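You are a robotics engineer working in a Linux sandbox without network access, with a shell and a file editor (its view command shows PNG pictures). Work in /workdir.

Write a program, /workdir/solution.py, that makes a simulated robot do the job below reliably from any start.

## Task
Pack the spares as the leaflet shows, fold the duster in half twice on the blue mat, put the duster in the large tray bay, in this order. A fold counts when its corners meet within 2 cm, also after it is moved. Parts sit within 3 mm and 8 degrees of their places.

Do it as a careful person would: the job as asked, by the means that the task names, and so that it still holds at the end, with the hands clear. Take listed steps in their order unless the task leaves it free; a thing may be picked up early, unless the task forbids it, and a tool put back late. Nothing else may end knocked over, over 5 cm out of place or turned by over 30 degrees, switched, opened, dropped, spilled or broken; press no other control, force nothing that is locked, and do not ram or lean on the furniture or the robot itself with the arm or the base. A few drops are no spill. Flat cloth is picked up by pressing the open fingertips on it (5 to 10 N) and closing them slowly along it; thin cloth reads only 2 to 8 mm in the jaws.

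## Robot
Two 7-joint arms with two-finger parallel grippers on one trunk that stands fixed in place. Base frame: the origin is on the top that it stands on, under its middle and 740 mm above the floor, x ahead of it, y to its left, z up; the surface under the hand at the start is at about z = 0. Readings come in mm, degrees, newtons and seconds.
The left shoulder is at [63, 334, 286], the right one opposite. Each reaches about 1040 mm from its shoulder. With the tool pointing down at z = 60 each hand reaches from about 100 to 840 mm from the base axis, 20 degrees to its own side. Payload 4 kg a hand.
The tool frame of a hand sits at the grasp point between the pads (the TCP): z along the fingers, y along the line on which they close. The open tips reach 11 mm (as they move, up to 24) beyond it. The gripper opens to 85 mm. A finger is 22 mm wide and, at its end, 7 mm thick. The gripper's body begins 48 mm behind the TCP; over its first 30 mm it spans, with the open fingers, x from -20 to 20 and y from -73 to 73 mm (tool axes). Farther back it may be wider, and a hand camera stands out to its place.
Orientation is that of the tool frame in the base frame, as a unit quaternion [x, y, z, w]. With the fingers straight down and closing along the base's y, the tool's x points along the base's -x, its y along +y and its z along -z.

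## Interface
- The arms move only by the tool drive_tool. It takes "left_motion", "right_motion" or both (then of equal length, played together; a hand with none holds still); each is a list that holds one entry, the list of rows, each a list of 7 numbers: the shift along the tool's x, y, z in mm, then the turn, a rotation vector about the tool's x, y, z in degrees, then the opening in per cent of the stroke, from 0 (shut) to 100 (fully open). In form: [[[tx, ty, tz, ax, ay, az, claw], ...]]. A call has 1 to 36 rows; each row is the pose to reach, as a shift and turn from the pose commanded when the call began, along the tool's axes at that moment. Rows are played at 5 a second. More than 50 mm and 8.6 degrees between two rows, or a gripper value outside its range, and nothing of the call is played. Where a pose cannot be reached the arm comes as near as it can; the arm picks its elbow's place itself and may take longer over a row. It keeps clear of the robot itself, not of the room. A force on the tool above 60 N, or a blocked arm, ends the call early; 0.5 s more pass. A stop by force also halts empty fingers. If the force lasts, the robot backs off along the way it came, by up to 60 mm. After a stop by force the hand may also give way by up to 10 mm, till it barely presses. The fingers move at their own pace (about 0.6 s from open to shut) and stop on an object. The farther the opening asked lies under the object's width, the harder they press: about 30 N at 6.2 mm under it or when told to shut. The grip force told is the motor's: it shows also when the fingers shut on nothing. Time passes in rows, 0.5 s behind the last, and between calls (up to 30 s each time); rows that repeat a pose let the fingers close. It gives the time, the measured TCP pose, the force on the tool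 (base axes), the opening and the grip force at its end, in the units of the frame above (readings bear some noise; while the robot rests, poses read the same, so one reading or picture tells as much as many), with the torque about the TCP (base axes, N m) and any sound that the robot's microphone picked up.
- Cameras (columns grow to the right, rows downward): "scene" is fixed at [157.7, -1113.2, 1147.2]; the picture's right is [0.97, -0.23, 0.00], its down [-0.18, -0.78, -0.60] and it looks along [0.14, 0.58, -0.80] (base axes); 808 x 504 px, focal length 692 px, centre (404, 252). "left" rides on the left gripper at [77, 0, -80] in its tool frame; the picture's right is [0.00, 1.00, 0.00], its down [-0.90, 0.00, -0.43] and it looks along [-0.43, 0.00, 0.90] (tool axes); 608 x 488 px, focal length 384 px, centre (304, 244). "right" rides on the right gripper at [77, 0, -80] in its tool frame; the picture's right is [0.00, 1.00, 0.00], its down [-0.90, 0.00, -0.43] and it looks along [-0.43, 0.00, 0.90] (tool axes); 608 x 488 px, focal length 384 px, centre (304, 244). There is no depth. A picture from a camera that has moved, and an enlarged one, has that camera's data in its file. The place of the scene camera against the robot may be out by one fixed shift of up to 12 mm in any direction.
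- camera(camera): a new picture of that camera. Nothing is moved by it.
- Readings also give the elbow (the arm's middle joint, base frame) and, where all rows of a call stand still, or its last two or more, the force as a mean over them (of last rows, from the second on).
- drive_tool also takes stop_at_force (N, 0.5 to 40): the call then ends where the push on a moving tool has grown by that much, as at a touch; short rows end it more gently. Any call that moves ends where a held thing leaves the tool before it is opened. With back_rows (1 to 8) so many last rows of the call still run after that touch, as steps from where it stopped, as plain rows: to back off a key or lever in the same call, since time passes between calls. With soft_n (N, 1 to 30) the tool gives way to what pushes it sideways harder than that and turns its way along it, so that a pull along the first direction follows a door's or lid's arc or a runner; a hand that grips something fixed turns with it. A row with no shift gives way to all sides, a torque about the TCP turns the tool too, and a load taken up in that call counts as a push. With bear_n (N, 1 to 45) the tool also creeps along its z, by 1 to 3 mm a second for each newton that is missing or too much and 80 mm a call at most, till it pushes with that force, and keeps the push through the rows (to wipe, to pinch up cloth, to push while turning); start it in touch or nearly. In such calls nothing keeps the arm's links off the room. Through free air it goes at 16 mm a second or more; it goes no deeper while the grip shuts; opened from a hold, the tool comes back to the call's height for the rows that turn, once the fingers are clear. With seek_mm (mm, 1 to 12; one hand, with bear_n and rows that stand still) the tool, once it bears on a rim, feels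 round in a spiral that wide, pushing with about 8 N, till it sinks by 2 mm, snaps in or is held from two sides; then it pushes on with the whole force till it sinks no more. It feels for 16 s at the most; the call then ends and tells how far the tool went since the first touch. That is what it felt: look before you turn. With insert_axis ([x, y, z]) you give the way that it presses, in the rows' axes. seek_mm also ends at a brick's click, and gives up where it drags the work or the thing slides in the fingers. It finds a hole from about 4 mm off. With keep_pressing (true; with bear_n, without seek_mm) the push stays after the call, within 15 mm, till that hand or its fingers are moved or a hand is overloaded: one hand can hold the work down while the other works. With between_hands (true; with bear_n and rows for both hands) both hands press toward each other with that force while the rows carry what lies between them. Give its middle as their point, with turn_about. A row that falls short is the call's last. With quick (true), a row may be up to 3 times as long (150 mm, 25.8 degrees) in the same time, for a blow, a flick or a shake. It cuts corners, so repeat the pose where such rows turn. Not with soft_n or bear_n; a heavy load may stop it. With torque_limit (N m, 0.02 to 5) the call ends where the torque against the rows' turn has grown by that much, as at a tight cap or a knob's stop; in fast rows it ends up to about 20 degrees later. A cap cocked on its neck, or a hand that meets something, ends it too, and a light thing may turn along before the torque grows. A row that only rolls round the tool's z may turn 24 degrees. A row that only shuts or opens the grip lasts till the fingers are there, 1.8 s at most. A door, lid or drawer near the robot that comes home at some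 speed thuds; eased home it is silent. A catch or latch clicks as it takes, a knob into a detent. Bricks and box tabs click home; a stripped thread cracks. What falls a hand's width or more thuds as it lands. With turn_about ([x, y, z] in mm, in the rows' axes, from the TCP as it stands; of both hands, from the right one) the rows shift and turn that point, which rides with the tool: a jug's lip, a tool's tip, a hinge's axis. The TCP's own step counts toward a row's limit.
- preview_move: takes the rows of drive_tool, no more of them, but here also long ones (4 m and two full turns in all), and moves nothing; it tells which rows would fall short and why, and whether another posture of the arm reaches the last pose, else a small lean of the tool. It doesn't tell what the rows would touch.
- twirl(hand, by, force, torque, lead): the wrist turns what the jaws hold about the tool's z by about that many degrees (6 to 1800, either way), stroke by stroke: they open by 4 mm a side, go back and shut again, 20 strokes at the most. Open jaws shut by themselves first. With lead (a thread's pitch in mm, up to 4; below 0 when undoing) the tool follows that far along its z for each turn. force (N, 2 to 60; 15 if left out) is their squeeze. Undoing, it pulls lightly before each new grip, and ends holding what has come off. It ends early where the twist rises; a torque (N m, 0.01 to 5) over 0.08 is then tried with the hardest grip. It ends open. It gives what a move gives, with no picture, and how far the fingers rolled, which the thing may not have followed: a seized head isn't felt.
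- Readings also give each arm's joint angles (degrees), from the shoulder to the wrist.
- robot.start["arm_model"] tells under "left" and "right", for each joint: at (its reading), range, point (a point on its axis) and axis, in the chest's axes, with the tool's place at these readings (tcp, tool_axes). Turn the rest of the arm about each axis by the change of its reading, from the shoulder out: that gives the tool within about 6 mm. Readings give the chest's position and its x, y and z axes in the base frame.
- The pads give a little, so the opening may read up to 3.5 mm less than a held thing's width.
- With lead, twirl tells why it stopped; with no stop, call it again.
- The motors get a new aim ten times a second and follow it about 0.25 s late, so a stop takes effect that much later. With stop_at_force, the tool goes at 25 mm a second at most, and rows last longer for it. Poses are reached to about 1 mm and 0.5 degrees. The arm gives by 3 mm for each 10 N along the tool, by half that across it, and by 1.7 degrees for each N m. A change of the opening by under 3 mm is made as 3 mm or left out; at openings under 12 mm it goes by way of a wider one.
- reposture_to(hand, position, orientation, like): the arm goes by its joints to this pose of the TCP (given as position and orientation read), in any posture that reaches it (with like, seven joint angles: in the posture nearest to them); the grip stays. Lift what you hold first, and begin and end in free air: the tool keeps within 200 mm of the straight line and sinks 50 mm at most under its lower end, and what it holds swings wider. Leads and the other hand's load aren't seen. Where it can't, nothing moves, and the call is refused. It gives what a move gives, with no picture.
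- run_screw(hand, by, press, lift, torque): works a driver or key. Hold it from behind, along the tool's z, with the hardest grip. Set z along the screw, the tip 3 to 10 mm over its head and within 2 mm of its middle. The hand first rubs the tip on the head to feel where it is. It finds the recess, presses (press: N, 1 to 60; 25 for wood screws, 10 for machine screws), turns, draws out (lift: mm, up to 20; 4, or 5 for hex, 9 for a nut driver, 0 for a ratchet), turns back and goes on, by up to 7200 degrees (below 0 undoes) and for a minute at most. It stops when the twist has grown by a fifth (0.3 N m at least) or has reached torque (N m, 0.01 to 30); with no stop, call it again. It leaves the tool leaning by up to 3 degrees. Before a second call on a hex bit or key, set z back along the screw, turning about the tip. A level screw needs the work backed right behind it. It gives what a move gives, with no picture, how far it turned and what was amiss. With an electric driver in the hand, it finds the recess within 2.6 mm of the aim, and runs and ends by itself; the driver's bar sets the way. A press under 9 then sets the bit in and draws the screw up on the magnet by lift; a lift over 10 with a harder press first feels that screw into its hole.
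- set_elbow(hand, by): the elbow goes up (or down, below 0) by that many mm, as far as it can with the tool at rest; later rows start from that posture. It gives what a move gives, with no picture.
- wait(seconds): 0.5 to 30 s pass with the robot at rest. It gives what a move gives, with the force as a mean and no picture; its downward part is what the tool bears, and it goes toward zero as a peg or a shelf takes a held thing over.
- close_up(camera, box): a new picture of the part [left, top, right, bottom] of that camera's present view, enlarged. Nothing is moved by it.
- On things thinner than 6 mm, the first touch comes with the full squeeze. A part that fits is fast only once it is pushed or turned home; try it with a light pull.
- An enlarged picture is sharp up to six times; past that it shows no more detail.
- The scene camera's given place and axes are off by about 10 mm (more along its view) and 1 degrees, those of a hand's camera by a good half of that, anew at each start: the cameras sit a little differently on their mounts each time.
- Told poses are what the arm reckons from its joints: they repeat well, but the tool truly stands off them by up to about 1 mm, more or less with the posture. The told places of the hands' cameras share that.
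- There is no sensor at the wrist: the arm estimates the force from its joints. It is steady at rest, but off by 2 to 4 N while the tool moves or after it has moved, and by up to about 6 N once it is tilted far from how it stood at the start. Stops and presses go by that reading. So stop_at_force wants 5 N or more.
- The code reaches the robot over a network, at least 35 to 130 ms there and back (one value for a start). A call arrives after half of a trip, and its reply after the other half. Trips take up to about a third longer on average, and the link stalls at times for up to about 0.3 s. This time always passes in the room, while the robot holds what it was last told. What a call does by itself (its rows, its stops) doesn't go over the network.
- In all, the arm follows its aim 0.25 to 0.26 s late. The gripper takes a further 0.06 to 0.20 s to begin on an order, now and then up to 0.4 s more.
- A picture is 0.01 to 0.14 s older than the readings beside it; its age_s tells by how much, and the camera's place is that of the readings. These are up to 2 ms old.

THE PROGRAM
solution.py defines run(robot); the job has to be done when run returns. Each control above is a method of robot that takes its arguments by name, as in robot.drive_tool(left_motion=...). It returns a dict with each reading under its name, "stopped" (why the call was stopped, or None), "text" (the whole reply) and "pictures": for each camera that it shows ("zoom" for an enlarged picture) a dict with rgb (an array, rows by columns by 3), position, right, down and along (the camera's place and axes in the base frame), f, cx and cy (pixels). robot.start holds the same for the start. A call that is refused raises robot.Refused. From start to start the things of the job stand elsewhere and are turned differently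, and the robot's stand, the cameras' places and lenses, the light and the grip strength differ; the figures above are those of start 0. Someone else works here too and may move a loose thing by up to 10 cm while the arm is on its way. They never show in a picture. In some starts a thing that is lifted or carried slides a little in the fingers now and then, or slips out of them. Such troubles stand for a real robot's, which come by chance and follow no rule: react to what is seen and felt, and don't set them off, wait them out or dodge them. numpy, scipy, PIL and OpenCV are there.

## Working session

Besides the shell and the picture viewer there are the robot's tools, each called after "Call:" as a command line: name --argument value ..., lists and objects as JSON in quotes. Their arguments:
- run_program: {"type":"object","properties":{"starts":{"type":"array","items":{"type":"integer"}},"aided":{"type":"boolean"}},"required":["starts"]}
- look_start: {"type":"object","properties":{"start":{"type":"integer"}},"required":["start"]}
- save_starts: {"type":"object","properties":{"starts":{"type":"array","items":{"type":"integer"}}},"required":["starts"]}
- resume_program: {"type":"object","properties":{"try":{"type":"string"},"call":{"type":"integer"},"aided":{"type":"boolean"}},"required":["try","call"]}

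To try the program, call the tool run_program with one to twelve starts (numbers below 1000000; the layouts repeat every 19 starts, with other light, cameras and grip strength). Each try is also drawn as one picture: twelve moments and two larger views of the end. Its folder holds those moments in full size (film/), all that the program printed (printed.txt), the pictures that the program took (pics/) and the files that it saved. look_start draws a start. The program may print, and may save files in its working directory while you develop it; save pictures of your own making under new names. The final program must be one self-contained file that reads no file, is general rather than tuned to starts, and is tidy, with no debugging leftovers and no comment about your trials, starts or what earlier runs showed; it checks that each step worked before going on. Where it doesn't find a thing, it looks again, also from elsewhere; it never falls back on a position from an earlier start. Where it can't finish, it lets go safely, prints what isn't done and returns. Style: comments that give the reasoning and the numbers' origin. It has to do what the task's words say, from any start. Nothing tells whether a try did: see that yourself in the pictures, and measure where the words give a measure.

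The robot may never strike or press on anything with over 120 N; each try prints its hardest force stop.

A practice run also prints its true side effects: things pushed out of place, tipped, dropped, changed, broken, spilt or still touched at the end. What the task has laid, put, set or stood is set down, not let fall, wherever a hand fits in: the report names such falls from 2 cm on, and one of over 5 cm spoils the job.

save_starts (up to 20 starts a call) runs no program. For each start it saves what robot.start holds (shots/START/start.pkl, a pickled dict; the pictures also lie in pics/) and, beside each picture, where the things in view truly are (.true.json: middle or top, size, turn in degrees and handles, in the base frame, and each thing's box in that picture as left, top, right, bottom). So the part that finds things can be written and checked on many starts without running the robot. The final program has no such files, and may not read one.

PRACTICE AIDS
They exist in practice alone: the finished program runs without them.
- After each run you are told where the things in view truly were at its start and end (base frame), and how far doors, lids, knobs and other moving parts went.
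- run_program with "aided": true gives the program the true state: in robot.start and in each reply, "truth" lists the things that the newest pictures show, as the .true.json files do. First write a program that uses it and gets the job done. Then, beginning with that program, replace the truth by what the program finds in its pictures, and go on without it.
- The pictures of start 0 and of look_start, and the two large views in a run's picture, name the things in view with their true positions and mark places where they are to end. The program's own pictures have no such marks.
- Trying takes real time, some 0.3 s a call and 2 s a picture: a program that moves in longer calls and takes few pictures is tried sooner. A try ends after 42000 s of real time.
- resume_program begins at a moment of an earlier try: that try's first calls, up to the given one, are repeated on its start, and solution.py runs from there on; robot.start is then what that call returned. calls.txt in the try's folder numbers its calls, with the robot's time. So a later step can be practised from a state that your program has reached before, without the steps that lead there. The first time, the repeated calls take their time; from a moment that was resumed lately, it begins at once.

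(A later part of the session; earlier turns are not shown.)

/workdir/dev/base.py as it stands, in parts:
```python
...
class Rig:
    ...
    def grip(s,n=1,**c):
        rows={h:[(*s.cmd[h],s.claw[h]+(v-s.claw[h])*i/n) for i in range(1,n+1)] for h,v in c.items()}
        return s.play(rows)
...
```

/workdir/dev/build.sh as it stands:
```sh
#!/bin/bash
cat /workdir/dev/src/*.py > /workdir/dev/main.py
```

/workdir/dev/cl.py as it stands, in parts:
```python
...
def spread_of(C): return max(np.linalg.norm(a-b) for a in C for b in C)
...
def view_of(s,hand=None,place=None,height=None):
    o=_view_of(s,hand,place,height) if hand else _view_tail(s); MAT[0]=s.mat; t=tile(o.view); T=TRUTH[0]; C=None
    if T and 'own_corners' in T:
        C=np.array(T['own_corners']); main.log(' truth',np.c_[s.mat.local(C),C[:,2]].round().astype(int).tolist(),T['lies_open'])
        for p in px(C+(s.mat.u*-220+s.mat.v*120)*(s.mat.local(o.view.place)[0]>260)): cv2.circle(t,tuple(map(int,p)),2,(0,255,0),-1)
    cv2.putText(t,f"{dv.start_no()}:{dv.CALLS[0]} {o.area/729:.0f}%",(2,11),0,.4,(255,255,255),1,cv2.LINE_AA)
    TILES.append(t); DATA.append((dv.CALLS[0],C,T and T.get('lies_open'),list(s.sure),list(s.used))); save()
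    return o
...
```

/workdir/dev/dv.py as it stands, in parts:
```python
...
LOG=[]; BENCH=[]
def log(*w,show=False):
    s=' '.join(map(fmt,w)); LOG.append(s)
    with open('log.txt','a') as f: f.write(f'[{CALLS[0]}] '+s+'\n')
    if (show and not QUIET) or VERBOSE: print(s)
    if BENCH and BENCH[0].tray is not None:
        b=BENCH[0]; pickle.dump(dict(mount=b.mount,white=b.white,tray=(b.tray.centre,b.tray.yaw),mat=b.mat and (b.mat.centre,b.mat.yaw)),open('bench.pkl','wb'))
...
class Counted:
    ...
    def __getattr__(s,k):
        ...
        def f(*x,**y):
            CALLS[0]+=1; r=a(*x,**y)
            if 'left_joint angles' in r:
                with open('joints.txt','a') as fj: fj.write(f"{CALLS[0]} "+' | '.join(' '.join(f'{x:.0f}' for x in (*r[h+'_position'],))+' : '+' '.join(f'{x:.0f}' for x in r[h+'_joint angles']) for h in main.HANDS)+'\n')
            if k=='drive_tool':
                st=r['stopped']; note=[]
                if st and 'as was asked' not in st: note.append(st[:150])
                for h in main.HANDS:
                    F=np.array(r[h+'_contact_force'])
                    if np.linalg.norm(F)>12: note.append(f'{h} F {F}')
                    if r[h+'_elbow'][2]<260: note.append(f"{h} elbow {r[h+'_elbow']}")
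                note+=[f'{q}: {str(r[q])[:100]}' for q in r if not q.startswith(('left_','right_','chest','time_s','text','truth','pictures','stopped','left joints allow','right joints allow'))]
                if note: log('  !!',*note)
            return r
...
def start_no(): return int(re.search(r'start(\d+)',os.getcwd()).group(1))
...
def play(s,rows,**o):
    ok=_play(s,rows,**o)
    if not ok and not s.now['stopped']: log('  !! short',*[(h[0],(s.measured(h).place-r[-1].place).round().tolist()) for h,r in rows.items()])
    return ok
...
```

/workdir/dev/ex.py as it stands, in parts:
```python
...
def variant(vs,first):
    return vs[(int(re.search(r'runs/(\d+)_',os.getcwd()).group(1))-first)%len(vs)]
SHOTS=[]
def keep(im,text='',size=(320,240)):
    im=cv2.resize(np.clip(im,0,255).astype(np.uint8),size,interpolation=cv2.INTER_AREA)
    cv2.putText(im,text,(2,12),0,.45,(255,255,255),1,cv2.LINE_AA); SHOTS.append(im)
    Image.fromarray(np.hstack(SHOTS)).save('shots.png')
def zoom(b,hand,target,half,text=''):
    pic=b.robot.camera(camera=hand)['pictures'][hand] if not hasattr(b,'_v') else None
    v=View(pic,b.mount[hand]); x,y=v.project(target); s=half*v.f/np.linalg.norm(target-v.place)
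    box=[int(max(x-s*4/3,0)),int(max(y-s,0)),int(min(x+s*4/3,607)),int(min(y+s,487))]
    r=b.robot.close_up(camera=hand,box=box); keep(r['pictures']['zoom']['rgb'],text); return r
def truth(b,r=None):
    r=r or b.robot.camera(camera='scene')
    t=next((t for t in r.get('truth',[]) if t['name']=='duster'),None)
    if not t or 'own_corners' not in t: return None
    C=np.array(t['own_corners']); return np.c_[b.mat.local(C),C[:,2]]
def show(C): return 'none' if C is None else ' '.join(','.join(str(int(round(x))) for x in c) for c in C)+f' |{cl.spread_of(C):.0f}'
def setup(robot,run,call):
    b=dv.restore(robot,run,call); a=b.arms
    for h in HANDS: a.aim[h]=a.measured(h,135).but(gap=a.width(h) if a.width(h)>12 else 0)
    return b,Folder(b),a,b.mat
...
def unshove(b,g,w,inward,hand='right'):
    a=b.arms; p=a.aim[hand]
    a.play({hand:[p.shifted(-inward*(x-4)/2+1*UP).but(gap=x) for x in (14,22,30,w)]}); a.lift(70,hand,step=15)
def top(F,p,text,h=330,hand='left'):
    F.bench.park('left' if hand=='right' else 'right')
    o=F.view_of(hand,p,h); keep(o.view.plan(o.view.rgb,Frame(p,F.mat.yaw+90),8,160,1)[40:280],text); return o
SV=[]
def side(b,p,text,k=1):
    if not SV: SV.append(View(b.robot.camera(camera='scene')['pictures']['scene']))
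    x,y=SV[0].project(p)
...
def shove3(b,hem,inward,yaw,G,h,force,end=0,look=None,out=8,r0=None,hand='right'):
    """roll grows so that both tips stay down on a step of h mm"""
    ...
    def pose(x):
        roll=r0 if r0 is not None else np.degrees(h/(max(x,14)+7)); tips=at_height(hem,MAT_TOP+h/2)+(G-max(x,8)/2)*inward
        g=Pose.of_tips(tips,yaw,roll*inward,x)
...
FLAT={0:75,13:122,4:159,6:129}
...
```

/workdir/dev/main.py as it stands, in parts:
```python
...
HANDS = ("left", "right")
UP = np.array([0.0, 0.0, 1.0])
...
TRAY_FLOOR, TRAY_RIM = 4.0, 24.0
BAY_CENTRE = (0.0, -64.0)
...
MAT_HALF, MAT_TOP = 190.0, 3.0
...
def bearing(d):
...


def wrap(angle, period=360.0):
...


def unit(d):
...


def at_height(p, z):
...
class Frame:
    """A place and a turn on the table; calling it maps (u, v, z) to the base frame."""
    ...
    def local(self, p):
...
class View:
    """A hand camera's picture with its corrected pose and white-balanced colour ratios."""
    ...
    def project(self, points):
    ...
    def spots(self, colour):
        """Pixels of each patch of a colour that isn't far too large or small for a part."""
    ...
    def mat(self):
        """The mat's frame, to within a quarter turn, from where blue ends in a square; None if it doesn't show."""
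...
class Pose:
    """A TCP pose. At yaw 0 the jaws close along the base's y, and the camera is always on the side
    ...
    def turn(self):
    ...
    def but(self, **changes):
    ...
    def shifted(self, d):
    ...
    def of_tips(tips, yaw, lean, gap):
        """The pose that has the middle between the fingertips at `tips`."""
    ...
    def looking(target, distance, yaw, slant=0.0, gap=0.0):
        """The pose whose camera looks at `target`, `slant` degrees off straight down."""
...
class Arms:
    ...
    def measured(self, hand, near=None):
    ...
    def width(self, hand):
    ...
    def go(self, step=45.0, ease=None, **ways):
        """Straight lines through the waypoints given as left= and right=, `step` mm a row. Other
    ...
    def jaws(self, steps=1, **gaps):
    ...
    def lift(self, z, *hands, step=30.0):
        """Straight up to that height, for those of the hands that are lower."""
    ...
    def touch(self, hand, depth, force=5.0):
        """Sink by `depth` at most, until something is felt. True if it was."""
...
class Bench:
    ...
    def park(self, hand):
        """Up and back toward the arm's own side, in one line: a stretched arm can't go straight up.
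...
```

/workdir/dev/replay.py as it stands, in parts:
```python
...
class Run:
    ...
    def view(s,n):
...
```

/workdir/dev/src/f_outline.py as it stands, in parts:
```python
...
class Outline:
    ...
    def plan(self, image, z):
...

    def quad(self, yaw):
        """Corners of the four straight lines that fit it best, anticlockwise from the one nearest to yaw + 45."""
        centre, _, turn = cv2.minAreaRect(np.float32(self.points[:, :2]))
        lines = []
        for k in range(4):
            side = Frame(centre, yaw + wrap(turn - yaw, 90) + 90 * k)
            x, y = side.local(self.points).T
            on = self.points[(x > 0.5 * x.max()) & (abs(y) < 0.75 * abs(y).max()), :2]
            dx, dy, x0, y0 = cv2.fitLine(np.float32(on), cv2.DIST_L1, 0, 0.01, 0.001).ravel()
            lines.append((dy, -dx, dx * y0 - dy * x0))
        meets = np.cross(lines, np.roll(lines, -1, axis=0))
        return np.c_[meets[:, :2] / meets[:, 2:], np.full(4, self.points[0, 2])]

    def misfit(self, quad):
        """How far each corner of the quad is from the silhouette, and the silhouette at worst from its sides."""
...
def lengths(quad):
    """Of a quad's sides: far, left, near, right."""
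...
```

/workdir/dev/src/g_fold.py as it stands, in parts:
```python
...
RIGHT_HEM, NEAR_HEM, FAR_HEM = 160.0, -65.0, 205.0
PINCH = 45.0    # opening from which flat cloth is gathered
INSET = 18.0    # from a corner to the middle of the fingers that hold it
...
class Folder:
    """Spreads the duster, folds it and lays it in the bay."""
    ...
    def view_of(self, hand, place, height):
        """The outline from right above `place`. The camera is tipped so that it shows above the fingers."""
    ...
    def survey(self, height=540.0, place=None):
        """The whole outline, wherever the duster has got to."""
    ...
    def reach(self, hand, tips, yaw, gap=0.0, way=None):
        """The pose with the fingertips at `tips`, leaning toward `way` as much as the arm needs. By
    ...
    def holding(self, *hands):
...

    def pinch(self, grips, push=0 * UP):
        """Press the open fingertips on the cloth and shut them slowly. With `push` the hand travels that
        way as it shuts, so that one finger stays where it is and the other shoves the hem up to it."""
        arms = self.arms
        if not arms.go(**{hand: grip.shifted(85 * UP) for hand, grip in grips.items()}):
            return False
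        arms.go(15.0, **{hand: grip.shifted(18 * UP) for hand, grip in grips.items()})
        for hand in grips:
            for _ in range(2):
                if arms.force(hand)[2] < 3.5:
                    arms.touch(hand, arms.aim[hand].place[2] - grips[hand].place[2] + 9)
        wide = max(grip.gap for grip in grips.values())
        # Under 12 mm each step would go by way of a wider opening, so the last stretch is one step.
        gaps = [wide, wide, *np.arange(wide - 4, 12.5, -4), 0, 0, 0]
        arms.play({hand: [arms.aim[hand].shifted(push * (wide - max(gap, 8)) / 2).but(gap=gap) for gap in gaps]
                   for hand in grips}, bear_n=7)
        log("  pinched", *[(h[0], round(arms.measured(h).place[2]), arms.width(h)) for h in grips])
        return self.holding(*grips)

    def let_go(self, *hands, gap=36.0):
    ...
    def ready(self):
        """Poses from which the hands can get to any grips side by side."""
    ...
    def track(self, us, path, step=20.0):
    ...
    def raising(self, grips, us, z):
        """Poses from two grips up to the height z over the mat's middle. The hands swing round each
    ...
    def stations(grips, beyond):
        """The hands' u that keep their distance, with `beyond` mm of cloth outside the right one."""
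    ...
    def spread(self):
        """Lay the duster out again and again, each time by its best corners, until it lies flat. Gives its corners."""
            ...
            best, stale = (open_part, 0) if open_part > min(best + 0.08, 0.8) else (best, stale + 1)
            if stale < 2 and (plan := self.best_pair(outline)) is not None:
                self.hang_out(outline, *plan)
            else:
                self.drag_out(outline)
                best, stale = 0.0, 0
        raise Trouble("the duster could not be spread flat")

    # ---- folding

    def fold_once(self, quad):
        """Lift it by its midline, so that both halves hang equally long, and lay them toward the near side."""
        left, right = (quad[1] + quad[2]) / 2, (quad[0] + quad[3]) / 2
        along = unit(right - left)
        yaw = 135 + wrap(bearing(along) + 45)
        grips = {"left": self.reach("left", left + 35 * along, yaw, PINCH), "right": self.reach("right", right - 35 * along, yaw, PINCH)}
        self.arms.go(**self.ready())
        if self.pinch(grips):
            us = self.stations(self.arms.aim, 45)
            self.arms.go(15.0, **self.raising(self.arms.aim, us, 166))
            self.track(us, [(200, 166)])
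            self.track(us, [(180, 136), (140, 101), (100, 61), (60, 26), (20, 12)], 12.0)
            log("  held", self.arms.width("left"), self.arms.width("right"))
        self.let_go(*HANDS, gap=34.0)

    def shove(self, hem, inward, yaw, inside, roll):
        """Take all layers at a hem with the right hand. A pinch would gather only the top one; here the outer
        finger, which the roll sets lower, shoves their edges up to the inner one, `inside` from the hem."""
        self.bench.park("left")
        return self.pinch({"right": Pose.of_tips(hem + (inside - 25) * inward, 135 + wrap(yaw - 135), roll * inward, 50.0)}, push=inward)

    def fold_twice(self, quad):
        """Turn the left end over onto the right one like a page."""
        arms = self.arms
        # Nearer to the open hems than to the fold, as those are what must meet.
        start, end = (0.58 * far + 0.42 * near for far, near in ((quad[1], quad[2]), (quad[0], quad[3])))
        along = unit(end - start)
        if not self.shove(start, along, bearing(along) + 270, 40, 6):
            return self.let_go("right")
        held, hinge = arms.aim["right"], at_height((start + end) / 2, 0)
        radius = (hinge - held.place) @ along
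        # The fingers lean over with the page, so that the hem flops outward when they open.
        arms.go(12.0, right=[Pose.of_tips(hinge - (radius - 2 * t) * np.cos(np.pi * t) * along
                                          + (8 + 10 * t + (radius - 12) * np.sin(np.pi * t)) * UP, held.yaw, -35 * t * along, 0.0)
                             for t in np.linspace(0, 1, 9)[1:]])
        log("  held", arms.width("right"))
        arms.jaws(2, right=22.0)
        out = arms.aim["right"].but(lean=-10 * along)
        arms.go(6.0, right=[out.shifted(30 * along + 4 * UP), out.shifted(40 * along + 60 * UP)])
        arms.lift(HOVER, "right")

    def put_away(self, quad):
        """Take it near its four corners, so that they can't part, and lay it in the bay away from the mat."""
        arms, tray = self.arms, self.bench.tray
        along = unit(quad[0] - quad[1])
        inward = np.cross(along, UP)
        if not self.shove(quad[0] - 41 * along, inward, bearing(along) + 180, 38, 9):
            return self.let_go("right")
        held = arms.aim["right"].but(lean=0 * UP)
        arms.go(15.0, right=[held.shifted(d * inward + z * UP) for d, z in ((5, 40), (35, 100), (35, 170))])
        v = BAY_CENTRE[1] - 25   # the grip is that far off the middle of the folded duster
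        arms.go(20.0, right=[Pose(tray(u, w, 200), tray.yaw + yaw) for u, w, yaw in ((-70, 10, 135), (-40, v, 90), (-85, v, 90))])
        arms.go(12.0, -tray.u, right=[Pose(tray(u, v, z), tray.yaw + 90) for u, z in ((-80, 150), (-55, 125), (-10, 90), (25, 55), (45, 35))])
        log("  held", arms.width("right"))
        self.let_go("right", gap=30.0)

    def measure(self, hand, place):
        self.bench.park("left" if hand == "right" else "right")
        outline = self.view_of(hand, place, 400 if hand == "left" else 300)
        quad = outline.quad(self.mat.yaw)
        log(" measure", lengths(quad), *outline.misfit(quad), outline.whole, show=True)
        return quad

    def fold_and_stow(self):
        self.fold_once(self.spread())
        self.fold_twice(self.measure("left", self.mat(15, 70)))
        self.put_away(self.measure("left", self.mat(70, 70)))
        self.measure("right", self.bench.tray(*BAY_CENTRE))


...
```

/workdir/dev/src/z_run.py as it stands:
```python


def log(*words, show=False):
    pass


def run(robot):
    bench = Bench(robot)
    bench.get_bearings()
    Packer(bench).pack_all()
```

```bash
cd /workdir && python3 - <<'E'
s=open('dev/src/g_fold.py').read()
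i=s.index('    # ---- folding')
s=s[:i]+'''    # ---- folding

    def pat(self, layers, yaw=None, floor=MAT_TOP, **spots):
        """Press the shut fingers on each spot with about 10 N, which takes the creases of a grip out.
        They come straight down: the cloth clings to them, so that any stroke would pleat it."""
        def over(z):
            return {hand: [self.reach(hand, at_height(p, z), yaw or self.yaw, way=-self.mat.v) for p in places]
                    for hand, places in spots.items()}
        down, up = over(floor + LAYER * layers - 3), over(floor + 2 * layers + 20)   # the arm gives 3 mm at 10 N
        self.arms.go(**{hand: up[hand][0].shifted(50 * UP) for hand in spots})
        self.arms.go(25.0, -self.mat.v, **{hand: [p for a, b in zip(up[hand], down[hand]) for p in (a, b, b, a)] for hand in spots})
        self.arms.lift(110, *spots)

    def dress(self, quad, layers, *hems):
        """Pat down the corners of those hems (0 is the far one, 2 the near one), from the inside out."""
        self.arms.go(**self.ready())
        for k in hems:
            right, left = (0, 1) if k == 0 else (3, 2)
            along, inward = unit(quad[left] - quad[right]), unit(quad[3 - right] - quad[right])
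            steps = [(u, v) for v in (36, 22, 9) for u in (32, 12)]
            self.pat(layers, right=[quad[right] + u * along + v * inward for u, v in steps],
                     left=[quad[left] - u * along + v * inward for u, v in steps])

    def fold_once(self, quad):
        """Lift it by its midline, so that both halves hang equally long, and lay them toward the near side."""
        left, right = (quad[1] + quad[2]) / 2, (quad[0] + quad[3]) / 2
        along = unit(right - left)
        yaw = 135 + wrap(bearing(along) + 45)
        grips = {"left": self.reach("left", left + 35 * along, yaw, PINCH), "right": self.reach("right", right - 35 * along, yaw, PINCH)}
        self.arms.go(**self.ready())
        if self.pinch(grips):
            us = self.stations(self.arms.aim, 45)
            self.arms.go(15.0, **self.raising(self.arms.aim, us, 166))
            self.track(us, [(200, 166)])
            self.track(us, [(180, 136), (140, 101), (100, 61), (60, 26), (20, 12)], 12.0)
            log("  held", self.arms.width("left"), self.arms.width("right"))
        self.let_go(*HANDS, gap=34.0)

    def shove(self, outline, near, inward, yaw, layers, depth):
        """Take all layers at the hem by `near` with the right hand. A pinch would gather only the top one.
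        Here one finger stands on the cloth, `depth` from the hem, and the other on the mat; that one shoves the
        hems up to the first. The hand rolls as it shuts, so that both stay down on their two levels."""
        arms, hem, step = self.arms, outline.edge(near, inward), LAYER * layers
        poses = [Pose.of_tips(at_height(hem, MAT_TOP + step / 2) + (depth - max(gap, 8) / 2) * inward, 135 + wrap(yaw - 135),
                              np.degrees(step / (max(gap, 14) + 7)) * inward, gap) for gap in closing(depth + 8)]
        self.bench.park("left")
        arms.go(right=poses[0].shifted(60 * UP))
        arms.go(15.0, right=poses[0].shifted(12 * UP))
        arms.touch("right", 21)
        sunk = (arms.aim["right"].place - poses[0].place)[2] * UP
        arms.play({"right": [pose.shifted(sunk) for pose in poses]}, bear_n=12)
        log("  shoved", sunk[2], arms.width("right"))
        return self.holding("right")

    def fold_twice(self, outline, quad):
        """Turn the left end over onto the right one like a page."""
        arms = self.arms
        # Nearer to the open hems than to the fold, as those are what must meet.
        start, end = (0.56 * far + 0.44 * near for far, near in ((quad[1], quad[2]), (quad[0], quad[3])))
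        along = unit(end - start)
        if not self.shove(outline, start, along, bearing(along) + 270, 2, 46):
            return self.let_go("right")
        held, hinge = arms.aim["right"], at_height((start + end) / 2, 0)
        radius = np.linalg.norm(end - start) / 2 - 42
        # The fingers lean over with the page, so that the hem flops outward when they open.
        arms.go(12.0, right=[Pose.of_tips(hinge - (radius + P["long"] * t) * np.cos(np.pi * t) * along
                                          + (8 + 10 * t + (radius - 12) * np.sin(np.pi * t)) * UP, held.yaw, -35 * t * along, 0.0)
                             for t in np.linspace(0, 1, 9)[1:]])
        log("  held", arms.width("right"))
        arms.jaws(2, right=22.0)
        out = arms.aim["right"].but(lean=-10 * along)
        arms.go(6.0, right=[out.shifted(45 * along + 2 * UP), out.shifted(50 * along + 60 * UP)])
        log("  turned", snap=1)
        across = np.cross(UP, along)
        self.pat(4, held.yaw, right=[end - u * along + v * across for u in (38, 22, 8) for v in (-22, 0, 22, 44)])

    def put_away(self, outline, quad):
        """Take it by the hem that has all four corners at its end, so that they can't part, and lay it in the bay."""
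        arms, tray = self.arms, self.bench.tray
        along = unit(quad[0] - quad[1])
        inward = np.cross(along, UP)
        if not self.shove(outline, quad[0] - P["at"] * along, inward, bearing(along) + 180, 4, P["depth"]):
            return self.let_go("right")
        log("  shut", snap=1)
        held = arms.aim["right"].but(lean=0 * UP)
        arms.go(15.0, right=[held.shifted(d * inward + z * UP) for d, z in ((3, 30), (20, 90), (30, 160))])
        log("  hung", arms.width("right"), snap=1)
        v = BAY_CENTRE[1] + (outline.middle - held.place) @ along   # the grip is off the middle
        arms.go(20.0, right=[Pose(tray(u, w, 200), tray.yaw + yaw) for u, w, yaw in ((-70, 10, 135), (-70, v, 90))])
        arms.go(12.0, -tray.u, right=[Pose(tray(u, v, z), tray.yaw + 90) for u, z in ((-70, 150), (-55, 120), (-15, 75), (25, 38))])
        log("  held", arms.width("right"), snap=1)
        arms.play({"right": [arms.aim["right"].shifted(tray.u * (gap - 4) / 2).but(gap=gap) for gap in (14, 22, 30, 40)]})
        arms.lift(130, "right", step=15.0)
        log("  open", snap=1)
        self.pat(4, tray.yaw + 90, TRAY_FLOOR, right=[tray(u, v + w) for u in (25, 40, 55) for w in (0, -P["at"] + 14)])

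    def measure(self, hand, place, height):
        self.bench.park("left" if hand == "right" else "right")
        outline = self.view_of(hand, place, height)
        quad = outline.quad(self.mat.yaw)
        log(" measure", lengths(quad), *outline.misfit(quad), outline.whole, show=True)
        return outline, quad

    def fold_and_stow(self):
        quad = self.spread()
        self.dress(quad, 1, 2, 0)
        self.fold_once(self.measure("left", quad.mean(axis=0), 540)[1])
        self.dress(self.measure("left", self.mat(20, 70), 430)[1], 2, 0)
        self.fold_twice(*self.measure("left", self.mat(20, 70), 430))
        self.put_away(*self.measure("left", self.mat(80, 70), 330))
        self.measure("right", self.bench.tray(*BAY_CENTRE), 300)


def closing(wide):
    """Openings for a slow pinch. Under 12 mm each step would go by way of a wider one, so the last stretch is one step."""
    return [wide, wide, wide, *np.arange(wide - 4, 12.5, -4), 0, 0, 0]


ROUNDS = 7
P = dict(long=2, at=45, depth=52)
'''
s=s.replace('''PINCH = 45.0 ''','''LAYER = 0.85    # thickness of the cloth under a pressing finger
PINCH = 45.0 ''')
s=s.replace('''    def pinch(self, grips, push=0 * UP):
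        """Press the open fingertips on the cloth and shut them slowly. With `push` the hand travels that
        way as it shuts, so that one finger stays where it is and the other shoves the hem up to it."""''','''    def pinch(self, grips):
        """Press the open fingertips on the cloth and shut them slowly."""''')
s=s.replace('''        wide = max(grip.gap for grip in grips.values())
        # Under 12 mm each step would go by way of a wider opening, so the last stretch is one step.
        gaps = [wide, wide, *np.arange(wide - 4, 12.5, -4), 0, 0, 0]
        arms.play({hand: [arms.aim[hand].shifted(push * (wide - max(gap, 8)) / 2).but(gap=gap) for gap in gaps]
                   for hand in grips}, bear_n=7)
''','''        for _ in range(3):   # cloth that slides from under a finger ends the call, as if it had been dropped
            wide = max(arms.width(hand) for hand in grips)
            if wide < 13 or arms.play({hand: [arms.aim[hand].but(gap=gap) for gap in closing(wide)] for hand in grips}, bear_n=7):
                break
''')
open('dev/src/g_fold.py','w').write(s)
s=open('dev/src/f_outline.py').read()
s=s.replace('''    def quad(self, yaw):''','''    def edge(self, near, inward):
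        """The place by `near` where a finger that comes along `inward` meets the silhouette."""
        way = Frame(near, bearing(inward))
        x, y = way.local(self.points).T
        met = x[(abs(y) < 11) & (abs(x) < 45)]
        return way(np.median(met) if len(met) else 0.0, 0, near[2])

    def quad(self, yaw):''')
open('dev/src/f_outline.py','w').write(s)
s=open('dev/src/z_run.py').read()
s=s.replace('show=False','show=False, snap=0')
open('dev/src/z_run.py','w').write(s)
s=open('dev/dv.py').read()
s=s.replace("def log(*w,show=False):\n","SNAP=[None]\ndef log(*w,show=False,snap=0):\n    if snap and SNAP[0]: w=(*w,SNAP[0](w[0]))\n")
open('dev/dv.py','w').write(s)
E
bash dev/build.sh
cat >> dev/ex.py <<'E'
def snaps(b,k=1.0):
    """scene close-up + truth at each log(..., snap=1)"""
    def snap(text):
        if not SV: SV.append(View(b.robot.camera(camera='scene')['pictures']['scene']))
        p=b.arms.measured('right').place.copy(); p[2]=max(p[2]-90,15); x,y=SV[0].project(p)
        r=b.robot.close_up(camera='scene',box=[int(x-80*k),int(y-60*k),int(x+80*k),int(y+60*k)]); keep(r['pictures']['zoom']['rgb'],f'{dv.start_no()}'+text)
        return show(truth(b,r))
    dv.SNAP[0]=snap
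    _m=Folder.measure
    def measure(s,hand,place,height,*x,**y):
        o,q=_m(s,hand,place,height,*x,**y)
        c=q.mean(0); big=max(lengths(q))>200
        im=o.view.plan(o.view.rgb,Frame(c,s.mat.yaw-90),8,200 if big else 107,1.25 if big else 2/3)
        keep(im[40:280,::-1],f'{dv.start_no()} top'); return o,q
    Folder.measure=measure
E
python3 - <<'E'
s=open('/workdir/dev/cl.py').read()
s=s.replace("main.log(' truth',np.c_[s.mat.local(C),C[:,2]].round().astype(int).tolist(),T['lies_open'])","main.log(' truth',' '.join(','.join(str(int(round(x))) for x in c) for c in np.c_[s.mat.local(C),C[:,2]]),f'|{spread_of(C):.0f}',T['lies_open'])")
open('/workdir/dev/cl.py','w').write(s)
E
cat > solution.py <<'E'
import sys; sys.path.insert(0,'/workdir/dev')
from ex import *
def run(robot):
    s=dv.start_no(); b,F,a,mat=setup(robot,f'047_start{s}',FLAT[s]); dv.QUIET=True; snaps(b)
    F.spread=lambda: F.survey().quad(mat.yaw)
    F.fold_and_stow()
E
cat > dev/t.sh <<'E'
#!/bin/bash
# t.sh glob [regex]: cloth log lines
for r in /workdir/runs/$1; do echo "== ${r##*/}"; grep -E "${2:-truth|measure|held|shove|shut|hung|open|turned|!!}" $r/log.txt | grep -v '!! [a-z]* F \[[^]]*\]\( right F [^]]*\]\)\?$' | sed -E "s/  */ /g; s/\[ /[/g; s/ \]/]/g; s/\.[0-9]* / /g; s/\.[0-9]*\]/]/g" | cut -c1-${3:-150}; done
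E
```

```text
(no output)
```

Call:
resume_program --try "047_start13" --call 122 --aided true

```text
start 13: the program ran to its end; ended at 508 s after 76 calls; force stops 1, the hardest at 72 N; side effects: none; picture: runs/067_start13/film.png
truly, at the start (base frame, mm): spares tray middle [354.0, -403.0, 12.0], turned -45.0 degrees; red wire nozzle middle [559.0, -437.0, 23.0], turned -19.0 degrees; yellow wire nozzle middle [373.0, -596.0, 23.0], turned -33.0 degrees; green wire nozzle middle [507.0, -633.0, 23.0], turned -28.0 degrees; spare sensor middle [578.0, -351.0, 23.0], turned -45.0 degrees; oil dropper middle [514.0, -552.0, 37.0], turned -20.0 degrees; grease pot middle [398.0, -645.0, 16.0], turned -48.0 degrees; test wire spool middle [493.0, -475.0, 17.0], turned -36.0 degrees; fuse pack middle [449.0, -601.0, 16.0], turned -58.0 degrees; duster middle [148.0, -157.0, 23.0], its own corners [[51.0, -182.0, 16.0], [137.0, -205.0, 5.0], [158.0, -205.0, 18.0], [185.0, -83.0, 4.0]], 24% lying open; blue mat top [124.0, -166.0, 3.0], turned -45.0 degrees; large tray bay top [309.0, -448.0, 4.0], turned -45.0 degrees; leaflet middle [603.0, -146.0, 133.0], turned -39.0 degrees
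truly, at the end (base frame, mm): spares tray middle [354.0, -403.0, 12.0], turned -45.0 degrees; red wire nozzle middle [559.0, -437.0, 23.0], turned -19.0 degrees; yellow wire nozzle middle [373.0, -596.0, 23.0], turned -33.0 degrees; green wire nozzle middle [507.0, -633.0, 23.0], turned -28.0 degrees; spare sensor middle [578.0, -351.0, 23.0], turned -45.0 degrees; oil dropper middle [514.0, -552.0, 37.0], turned -20.0 degrees; grease pot middle [398.0, -645.0, 16.0], turned -48.0 degrees; test wire spool middle [493.0, -475.0, 17.0], turned -36.0 degrees; fuse pack middle [449.0, -601.0, 16.0], turned -58.0 degrees; duster middle [300.0, -450.0, 10.0], its own corners [[294.0, -528.0, 5.0], [316.0, -530.0, 5.0], [289.0, -551.0, 5.0], [297.0, -536.0, 17.0]], 27% lying open; blue mat top [124.0, -166.0, 3.0], turned -45.0 degrees; large tray bay top [309.0, -448.0, 4.0], turned -45.0 degrees; leaflet middle [604.0, -145.0, 133.0], turned -40.0 degrees
```

```bash
cd /workdir && bash dev/t.sh '067*'; python3 dev/shots.py 0.8 4 '067*'
```

```text
== 067_start13
[125] truth 173,-45,5 159,218,1 -107,213,5 -91,-53,23 |380 0.99
[128] !! stopped in row 21 (right hand): the force on the tool passed its limit at 72 N (the readings are from after the stop); the commanded pose is 
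[129] !! stops so far: 1, the hardest at 72 N
[130] !! stops so far: 1, the hardest at 72 N
[131] !! stops so far: 1, the hardest at 72 N
[132] !! stops so far: 1, the hardest at 72 N
[133] !! stops so far: 1, the hardest at 72 N
[134] !! stops so far: 1, the hardest at 72 N
[135] truth 173,-47,4 161,223,1 -111,215,4 -96,-58,13 |386 1
[135] measure [275 271 273 275] [5 1 4 5] 4 True
[136] !! stops so far: 1, the hardest at 72 N
[137] !! stops so far: 1, the hardest at 72 N
[138] !! stops so far: 1, the hardest at 72 N
[139] !! stops so far: 1, the hardest at 72 N
[140] !! stops so far: 1, the hardest at 72 N
[141] !! stops so far: 1, the hardest at 72 N
[142] !! stops so far: 1, the hardest at 72 N
[143] !! stops so far: 1, the hardest at 72 N
[144] !! stops so far: 1, the hardest at 72 N
[145] !! stops so far: 1, the hardest at 72 N
[146] !! stops so far: 1, the hardest at 72 N
[146] held 2 2
[147] !! stops so far: 1, the hardest at 72 N
[148] !! stops so far: 1, the hardest at 72 N
[149] !! stops so far: 1, the hardest at 72 N
[150] !! stops so far: 1, the hardest at 72 N
[151] truth 150,136,14 146,142,14 -125,146,11 -121,143,4 |276 0.49
[151] measure [280 139 274 137] [5 3 3 1] 4 True
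[152] !! stops so far: 1, the hardest at 72 N
[153] !! stops so far: 1, the hardest at 72 N
[154] !! stops so far: 1, the hardest at 72 N
[155] !! stops so far: 1, the hardest at 72 N
[156] !! stops so far: 1, the hardest at 72 N
[157] !! stops so far: 1, the hardest at 72 N
[158] !! stops so far: 1, the hardest at 72 N
[159] truth 150,141,6 148,144,7 -127,146,9 -122,142,4 |277 0.49
[159] measure [280 139 275 138] [6 2 2 0] 4 True
[160] !! stops so far: 1, the hardest at 72 N
[161] !! stops so far: 1, the hardest at 72 N
[162] !! stops so far: 1, the hardest at 72 N
[163] !! stops so far: 1, the hardest at 72 N
[164] !! right F [-5 3 12] stops so far: 1, the hardest at 72 N
[164] shoved 1 6.4
[165] !! stops so far: 1, the hardest at 72 N
[165] held 2.4
[166] !! stops so far: 1, the hardest at 72 N
[167] !! stops so far: 1, the hardest at 72 N
[169] turned 151,141,4 152,146,5 178,137,14 141,117,35 |47
[170] !! stops so far: 1, the hardest at 72 N
[171] !! right F [0 1 12] stops so far: 1, the hardest at 72 N
[172] !! stops so far: 1, the hardest at 72 N
[173] !! stops so far: 1, the hardest at 72 N
[174] !! stops so far: 1, the hardest at 72 N
[175] !! stops so far: 1, the hardest at 72 N
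[177] !! stops so far: 1, the hardest at 72 N
[178] truth 151,141,4 152,146,6 179,138,9 152,132,19 |29 0.27
[178] measure [164 140 138 137] [6 3 3 8] 8 True
[179] !! stops so far: 1, the hardest at 72 N
[180] !! stops so far: 1, the hardest at 72 N
[181] !! stops so far: 1, the hardest at 72 N
[182] !! stops so far: 1, the hardest at 72 N
[183] !! right F [5 2 13] stops so far: 1, the hardest at 72 N
[183] shoved 1 6
[184] shut 149,108,5 148,108,10 177,105,43 153,106,41 |47
[185] !! stops so far: 1, the hardest at 72 N
[186] hung 4 146,77,161 146,77,166 174,66,197 151,72,196 |47
[187] !! stops so far: 1, the hardest at 72 N
[188] !! stops so far: 1, the hardest at 72 N
[189] held 4 356,-121,13 356,-121,19 356,-148,50 352,-124,49 |45
[190] !! stops so far: 1, the hardest at 72 N
[191] !! stops so far: 1, the hardest at 72 N
[192] open 379,-127,11 377,-122,13 388,-152,30 364,-126,48 |40
[193] !! stops so far: 1, the hardest at 72 N
[194] !! stops so far: 1, the hardest at 72 N
[195] !! stops so far: 1, the hardest at 72 N
[196] !! stops so far: 1, the hardest at 72 N
[197] !! stops so far: 1, the hardest at 72 N
[198] truth 376,-136,5 393,-122,5 388,-156,5 383,-140,17 |34 0.27
[198] measure [137 141 133 150] [4 3 2 2] 3 True
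```

View /workdir/tmp/m.png

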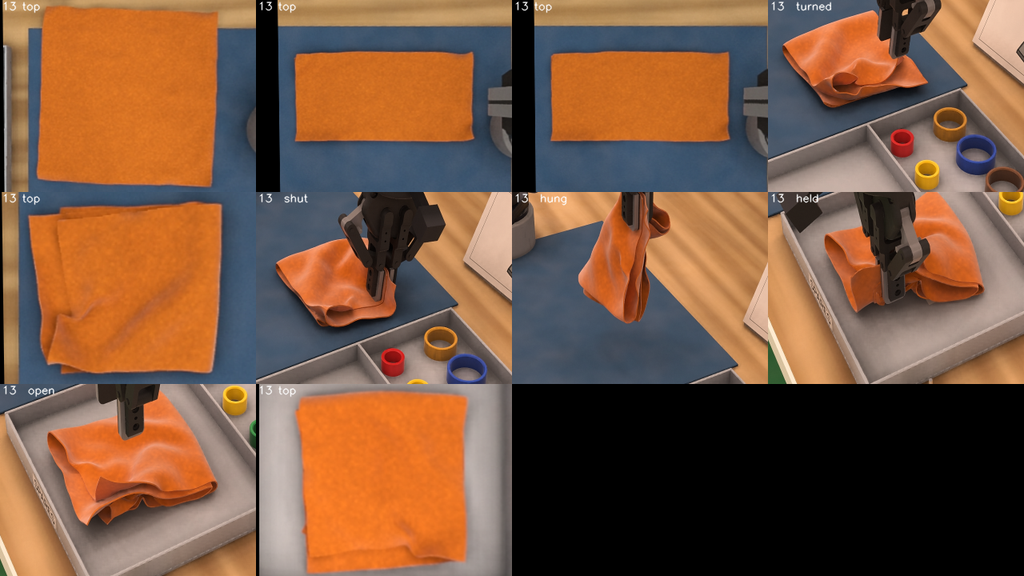

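```bash
cd /workdir && sed -i "s/if not q.startswith(('left_'/if not q.startswith(('stops so far','left_'/" dev/dv.py && sed -n '2,6p' runs/067_start13/joints.txt; grep -m1 'stopped in row' runs/067_start13/log.txt | cut -c1-600; sed -n '126,130p' runs/067_start13/calls.txt
cat > solution.py <<'E'
import sys; sys.path.insert(0,'/workdir/dev')
from ex import *
def run(robot):
    b,F,a,mat=setup(robot,'067_start13',159); dv.QUIET=True; arms=a
    outline,quad=F.measure('left',mat(20,70),430)
    start, end = (0.56 * far + 0.44 * near for far, near in ((quad[1], quad[2]), (quad[0], quad[3])))
    along = unit(end - start)
    F.shove(outline, start, along, bearing(along) + 270, 2, 46)
    def look(t):
        p=a.measured('right'); tips=p.place+p.turn.apply(24*UP)
        b.look('left',Pose.looking(at_height(tips,max(tips[2]-10,25))+30*mat.v,400,225+60,55)) if False else None
        r=zoom(b,'right',tips,60,t); side(b,at_height(tips,max(tips[2]-30,15)),t)
    look('shut')
    held, hinge = arms.aim["right"], at_height((start + end) / 2, 0)
    radius = np.linalg.norm(end - start) / 2 - 42
    way=[Pose.of_tips(hinge - (radius + 2 * t) * np.cos(np.pi * t) * along + (8 + 10 * t + (radius - 12) * np.sin(np.pi * t)) * UP, held.yaw, -35 * t * along, 0.0) for t in np.linspace(0, 1, 9)[1:]]
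    for k in (0,4,6):
        a.go(12.,right=way[k:k+(4 if k==0 else 2)]); look(f'arc{k}')
    arms.jaws(2, right=22.0); look('open')
    out = arms.aim["right"].but(lean=-10 * along)
    arms.go(6.0, right=out.shifted(22 * along + 1 * UP)); look('mid')
    arms.go(6.0, right=[out.shifted(45 * along + 2 * UP)]); look('end')
E
```

```text
124 134 -76 446 : 68 8 -21 74 11 89 -43 | 421 -470 330 : -18 11 4 90 -1 79 -22
126 139 -38 221 : 62 16 -20 106 6 59 -39 | 309 -209 221 : 9 3 -18 121 1 56 -72
127 62 -131 99 : 79 36 -16 100 13 46 -56 | 218 -272 99 : 15 20 -18 138 15 41 -91
128 43 -150 29 : 84 45 -12 98 14 38 -59 | 201 -290 28 : 21 37 -10 141 26 28 -102
129 44 -150 110 : 82 37 -15 95 12 50 -56 | 200 -289 109 : 15 21 -18 137 15 47 -91
[128]   !! stopped in row 21 (right hand): the force on the tool passed its limit at 72 N (the readings are from after the stop); the commanded pose is now the m stops so far: 1, the hardest at 72 N
126 315.2 s drive_tool
127 316.9 s drive_tool
128 321.6 s drive_tool
129 323.6 s drive_tool
130 326.0 s drive_tool
```

Call:
resume_program --try "067_start13" --call 159 --aided true

```text
start 13: the program ran to its end; ended at 437 s after 35 calls; force stops 1, the hardest at 72 N; side effects: sp duster is still touched; picture: runs/068_start13/film.png
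truly, at the start (base frame, mm): spares tray middle [354.0, -403.0, 12.0], turned -45.0 degrees; red wire nozzle middle [559.0, -437.0, 23.0], turned -19.0 degrees; yellow wire nozzle middle [373.0, -596.0, 23.0], turned -33.0 degrees; green wire nozzle middle [507.0, -633.0, 23.0], turned -28.0 degrees; spare sensor middle [578.0, -351.0, 23.0], turned -45.0 degrees; oil dropper middle [514.0, -552.0, 37.0], turned -20.0 degrees; grease pot middle [398.0, -645.0, 16.0], turned -48.0 degrees; test wire spool middle [493.0, -475.0, 17.0], turned -36.0 degrees; fuse pack middle [449.0, -601.0, 16.0], turned -58.0 degrees; duster middle [148.0, -157.0, 23.0], its own corners [[51.0, -182.0, 16.0], [137.0, -205.0, 5.0], [158.0, -205.0, 18.0], [185.0, -83.0, 4.0]], 24% lying open; blue mat top [124.0, -166.0, 3.0], turned -45.0 degrees; large tray bay top [309.0, -448.0, 4.0], turned -45.0 degrees; leaflet middle [603.0, -146.0, 133.0], turned -39.0 degrees
truly, at the end (base frame, mm): spares tray middle [354.0, -403.0, 12.0], turned -45.0 degrees; red wire nozzle middle [559.0, -437.0, 23.0], turned -19.0 degrees; yellow wire nozzle middle [373.0, -596.0, 23.0], turned -33.0 degrees; green wire nozzle middle [507.0, -633.0, 23.0], turned -28.0 degrees; spare sensor middle [578.0, -351.0, 23.0], turned -45.0 degrees; oil dropper middle [514.0, -552.0, 37.0], turned -20.0 degrees; grease pot middle [398.0, -645.0, 16.0], turned -48.0 degrees; test wire spool middle [493.0, -475.0, 17.0], turned -36.0 degrees; fuse pack middle [449.0, -601.0, 16.0], turned -58.0 degrees; duster middle [240.0, -168.0, 10.0], its own corners [[332.0, -173.0, 5.0], [329.0, -163.0, 5.0], [340.0, -178.0, 14.0], [294.0, -170.0, 34.0]], 26% lying open; blue mat top [124.0, -166.0, 3.0], turned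 -45.0 degrees; large tray bay top [309.0, -448.0, 4.0], turned -45.0 degrees; leaflet middle [604.0, -145.0, 133.0], turned -40.0 degrees
shut 150,141,8 142,145,8 -122,123,9 -112,111,9 |273 2.4
arc0 150,141,8 142,145,8 5,141,116 -7,114,110 |189 2.4
arc4 150,141,8 142,145,8 72,138,101 63,114,93 |124 2.4
arc6 150,141,7 142,145,7 110,143,40 95,107,37 |72 2.4
open 150,141,7 143,146,6 119,143,40 99,110,35 |66 22.4
mid 151,141,5 142,146,5 160,141,19 122,117,34 |48 22.4
end 151,141,5 142,146,5 160,144,14 122,117,34 |51 22.4
```

```bash
cd /workdir && python3 dev/shots.py 0.9 4 '068*'
```

```text
(no output)
```

View /workdir/tmp/m.png

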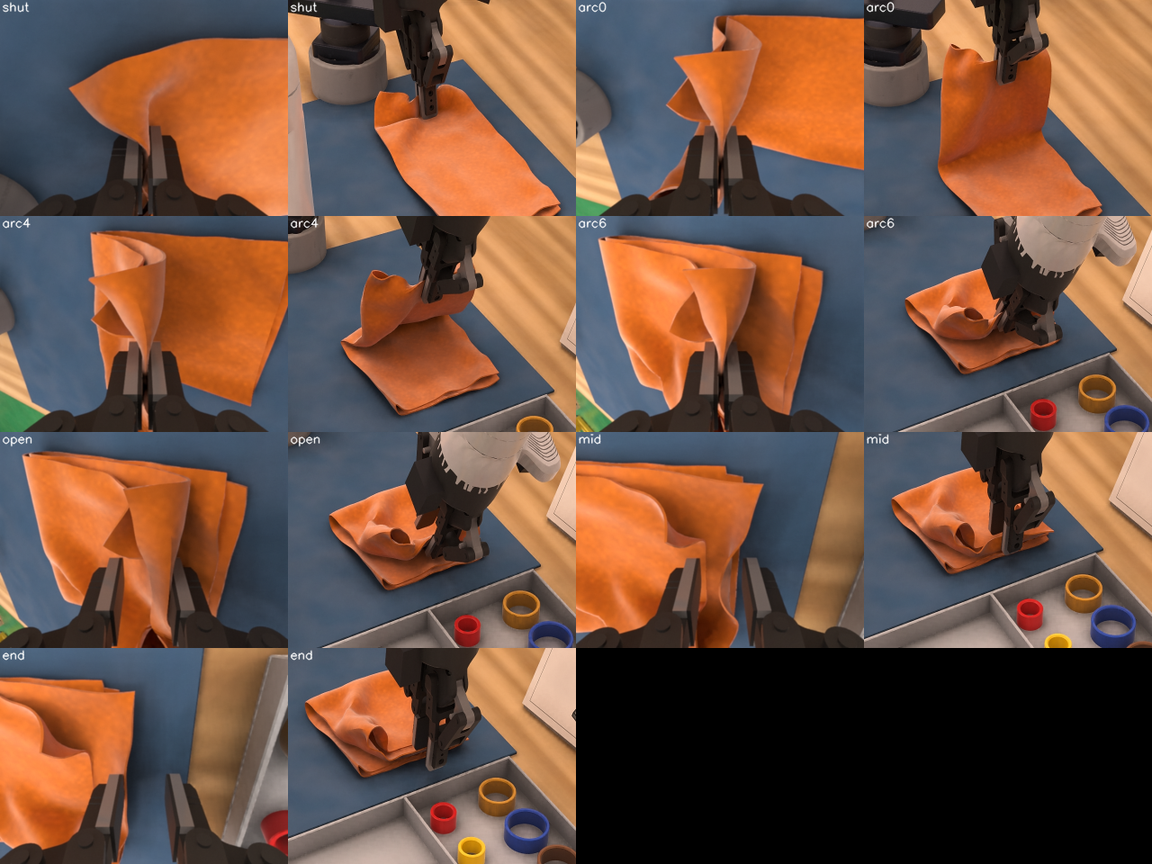

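```bash
cd /workdir
cat > solution.py <<'E'
import sys; sys.path.insert(0,'/workdir/dev')
from ex import *
def run(robot):
    b,F,a,mat=setup(robot,'067_start13',159); dv.QUIET=True; arms=a
    o,q=F.measure('left',mat(20,70),430); along=unit(q[0]-q[1]); inward=np.cross(along,UP); b.park('left')
    for G,at in ((17,30),(23,85),(30,140),(36,195),(40,245)):
        hem=o.edge(q[1]+at*along,inward)
        def look(x):
            p=a.measured('right'); zoom(b,'right',p.place+p.turn.apply(14*UP)+11*along*0,26,f'G{G} {x}'); print(x,a.width('right'),end='; ')
        g,w=shove3(b,hem,inward,135,G,1.7,12); look('shut'); held=a.aim['right']
        a.go(8.,right=held.shifted(14*UP)); look('up'); print()
        a.go(8.,right=held.shifted(1*UP)); unshove(b,g,w,inward)
        F.pat(2,right=[hem+d*inward for d in (30,15)])
        o,q=F.measure('left',mat(20,70),430); b.park('left')
E
```

```text
(no output)
```

Call:
resume_program --try "067_start13" --call 159

```text
start 13: the program ran to its end; ended at 562 s after 99 calls; force stops 0; side effects: none; picture: runs/069_start13/film.png
truly, at the start (base frame, mm): spares tray middle [354.0, -403.0, 12.0], turned -45.0 degrees; red wire nozzle middle [559.0, -437.0, 23.0], turned -19.0 degrees; yellow wire nozzle middle [373.0, -596.0, 23.0], turned -33.0 degrees; green wire nozzle middle [507.0, -633.0, 23.0], turned -28.0 degrees; spare sensor middle [578.0, -351.0, 23.0], turned -45.0 degrees; oil dropper middle [514.0, -552.0, 37.0], turned -20.0 degrees; grease pot middle [398.0, -645.0, 16.0], turned -48.0 degrees; test wire spool middle [493.0, -475.0, 17.0], turned -36.0 degrees; fuse pack middle [449.0, -601.0, 16.0], turned -58.0 degrees; duster middle [148.0, -157.0, 23.0], its own corners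 [[51.0, -182.0, 16.0], [137.0, -205.0, 5.0], [158.0, -205.0, 18.0], [185.0, -83.0, 4.0]], 24% lying open; blue mat top [124.0, -166.0, 3.0], turned -45.0 degrees; large tray bay top [309.0, -448.0, 4.0], turned -45.0 degrees; leaflet middle [603.0, -146.0, 133.0], turned -39.0 degrees
truly, at the end (base frame, mm): spares tray middle [354.0, -403.0, 12.0], turned -45.0 degrees; red wire nozzle middle [559.0, -437.0, 23.0], turned -19.0 degrees; yellow wire nozzle middle [373.0, -596.0, 23.0], turned -33.0 degrees; green wire nozzle middle [507.0, -633.0, 23.0], turned -28.0 degrees; spare sensor middle [578.0, -351.0, 23.0], turned -45.0 degrees; oil dropper middle [514.0, -552.0, 37.0], turned -20.0 degrees; grease pot middle [398.0, -645.0, 16.0], turned -48.0 degrees; test wire spool middle [493.0, -475.0, 17.0], turned -36.0 degrees; fuse pack middle [449.0, -601.0, 16.0], turned -58.0 degrees; duster middle [191.0, -118.0, 7.0], its own corners [[324.0, -170.0, 7.0], [316.0, -161.0, 4.0], [147.0, 26.0, 7.0], [144.0, 20.0, 4.0]], 49% lying open; blue mat top [124.0, -166.0, 3.0], turned -45.0 degrees; large tray bay top [309.0, -448.0, 4.0], turned -45.0 degrees; leaflet middle [604.0, -145.0, 133.0], turned -40.0 degrees
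shut 1.6; up 1.6; 
shut 5.6; up 2.4; 
shut 7.6; up 2.4; 
shut 2.8; up 2.4; 
shut 7.2; up 3.2;
```

```bash
cd /workdir && python3 dev/shots.py 0.9 4 '069*'
```

```text
(no output)
```

View /workdir/tmp/m.png

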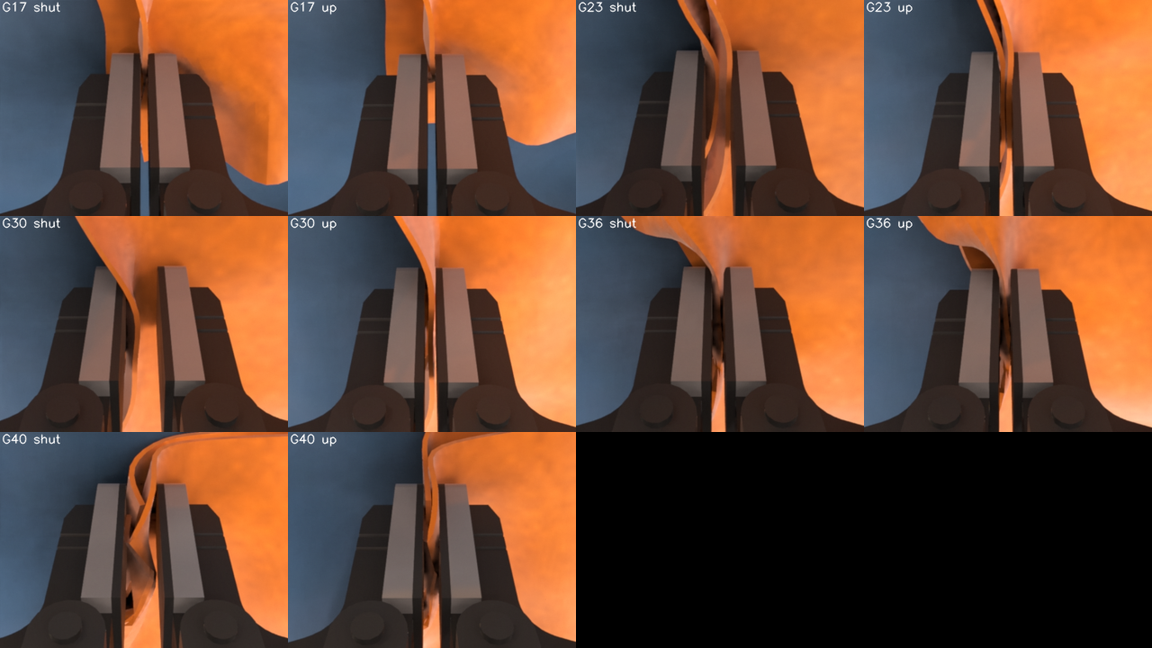

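```bash
cd /workdir
python3 - <<'E'
s=open('dev/src/g_fold.py').read()
i=s.index('    def fold_twice('); j=s.index('    def put_away(')
s=s[:i]+'''    def fold_twice(self, outline, quad):
        """Turn the left end over onto the right one like a page."""
        arms = self.arms
        # Nearer to the open hems than to the fold, as those are what must meet.
        start, end = (P["frac"] * far + (1 - P["frac"]) * near for far, near in ((quad[1], quad[2]), (quad[0], quad[3])))
        along = unit(end - start)
        if not self.shove(outline, start, along, bearing(along) + 270, 2, P["G"]):
            return self.let_go("right")
        held, hinge = arms.aim["right"], at_height((start + end) / 2, 0)
        radius = np.linalg.norm(end - start) / 2 - P["G"] + 4
        # The fingers lean over with the page, so that the hem flops outward when they open.
        arms.go(12.0, right=[Pose.of_tips(hinge - (radius + P["long"] * t) * np.cos(np.pi * t) * along
                                          + (8 + P["z"] * t + (radius - 12) * np.sin(np.pi * t)) * UP, held.yaw, -P["lean"] * t * along, 0.0)
                             for t in np.linspace(0, 1, 9)[1:]])
        log("  held", arms.width("right"), snap=1)
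        arms.jaws(2, right=P["open"])
        out = arms.aim["right"].but(lean=-P["lean2"] * along)
        arms.go(6.0, right=[out.shifted(P["out"] * along + P["up"] * UP), out.shifted((P["out"] + 5) * along + 60 * UP)])
        log("  turned", snap=1)
        across = np.cross(UP, along)
        self.pat(4, held.yaw, right=[end - u * along + v * across for u in (26, 10) for v in (-20, 0, 20, 40) if v < 140 * (1 - P["frac"]) - 5])

'''+s[j:]
s=s.replace('P = dict(long=2, at=45, depth=52)','P = dict(long=2, at=45, depth=52, frac=0.6, G=26, z=10, lean=35, lean2=20, open=16.0, out=22, up=6)')
open('dev/src/g_fold.py','w').write(s)
E
bash dev/build.sh
cat > solution.py <<'E'
import sys; sys.path.insert(0,'/workdir/dev')
from ex import *
def run(robot):
    main.P.update(variant([{},dict(frac=.72),dict(frac=.6,lean2=35,out=15,up=20),dict(frac=.5,G=24,lean2=10,out=30,up=2)],70))
    b,F,a,mat=setup(robot,'067_start13',159); dv.QUIET=True; snaps(b)
    o,q=F.measure('left',mat(20,70),430); SHOTS.clear()
    F.fold_twice(o,q); F.measure('left',mat(80,70),330)
E
```

```text
(no output)
```

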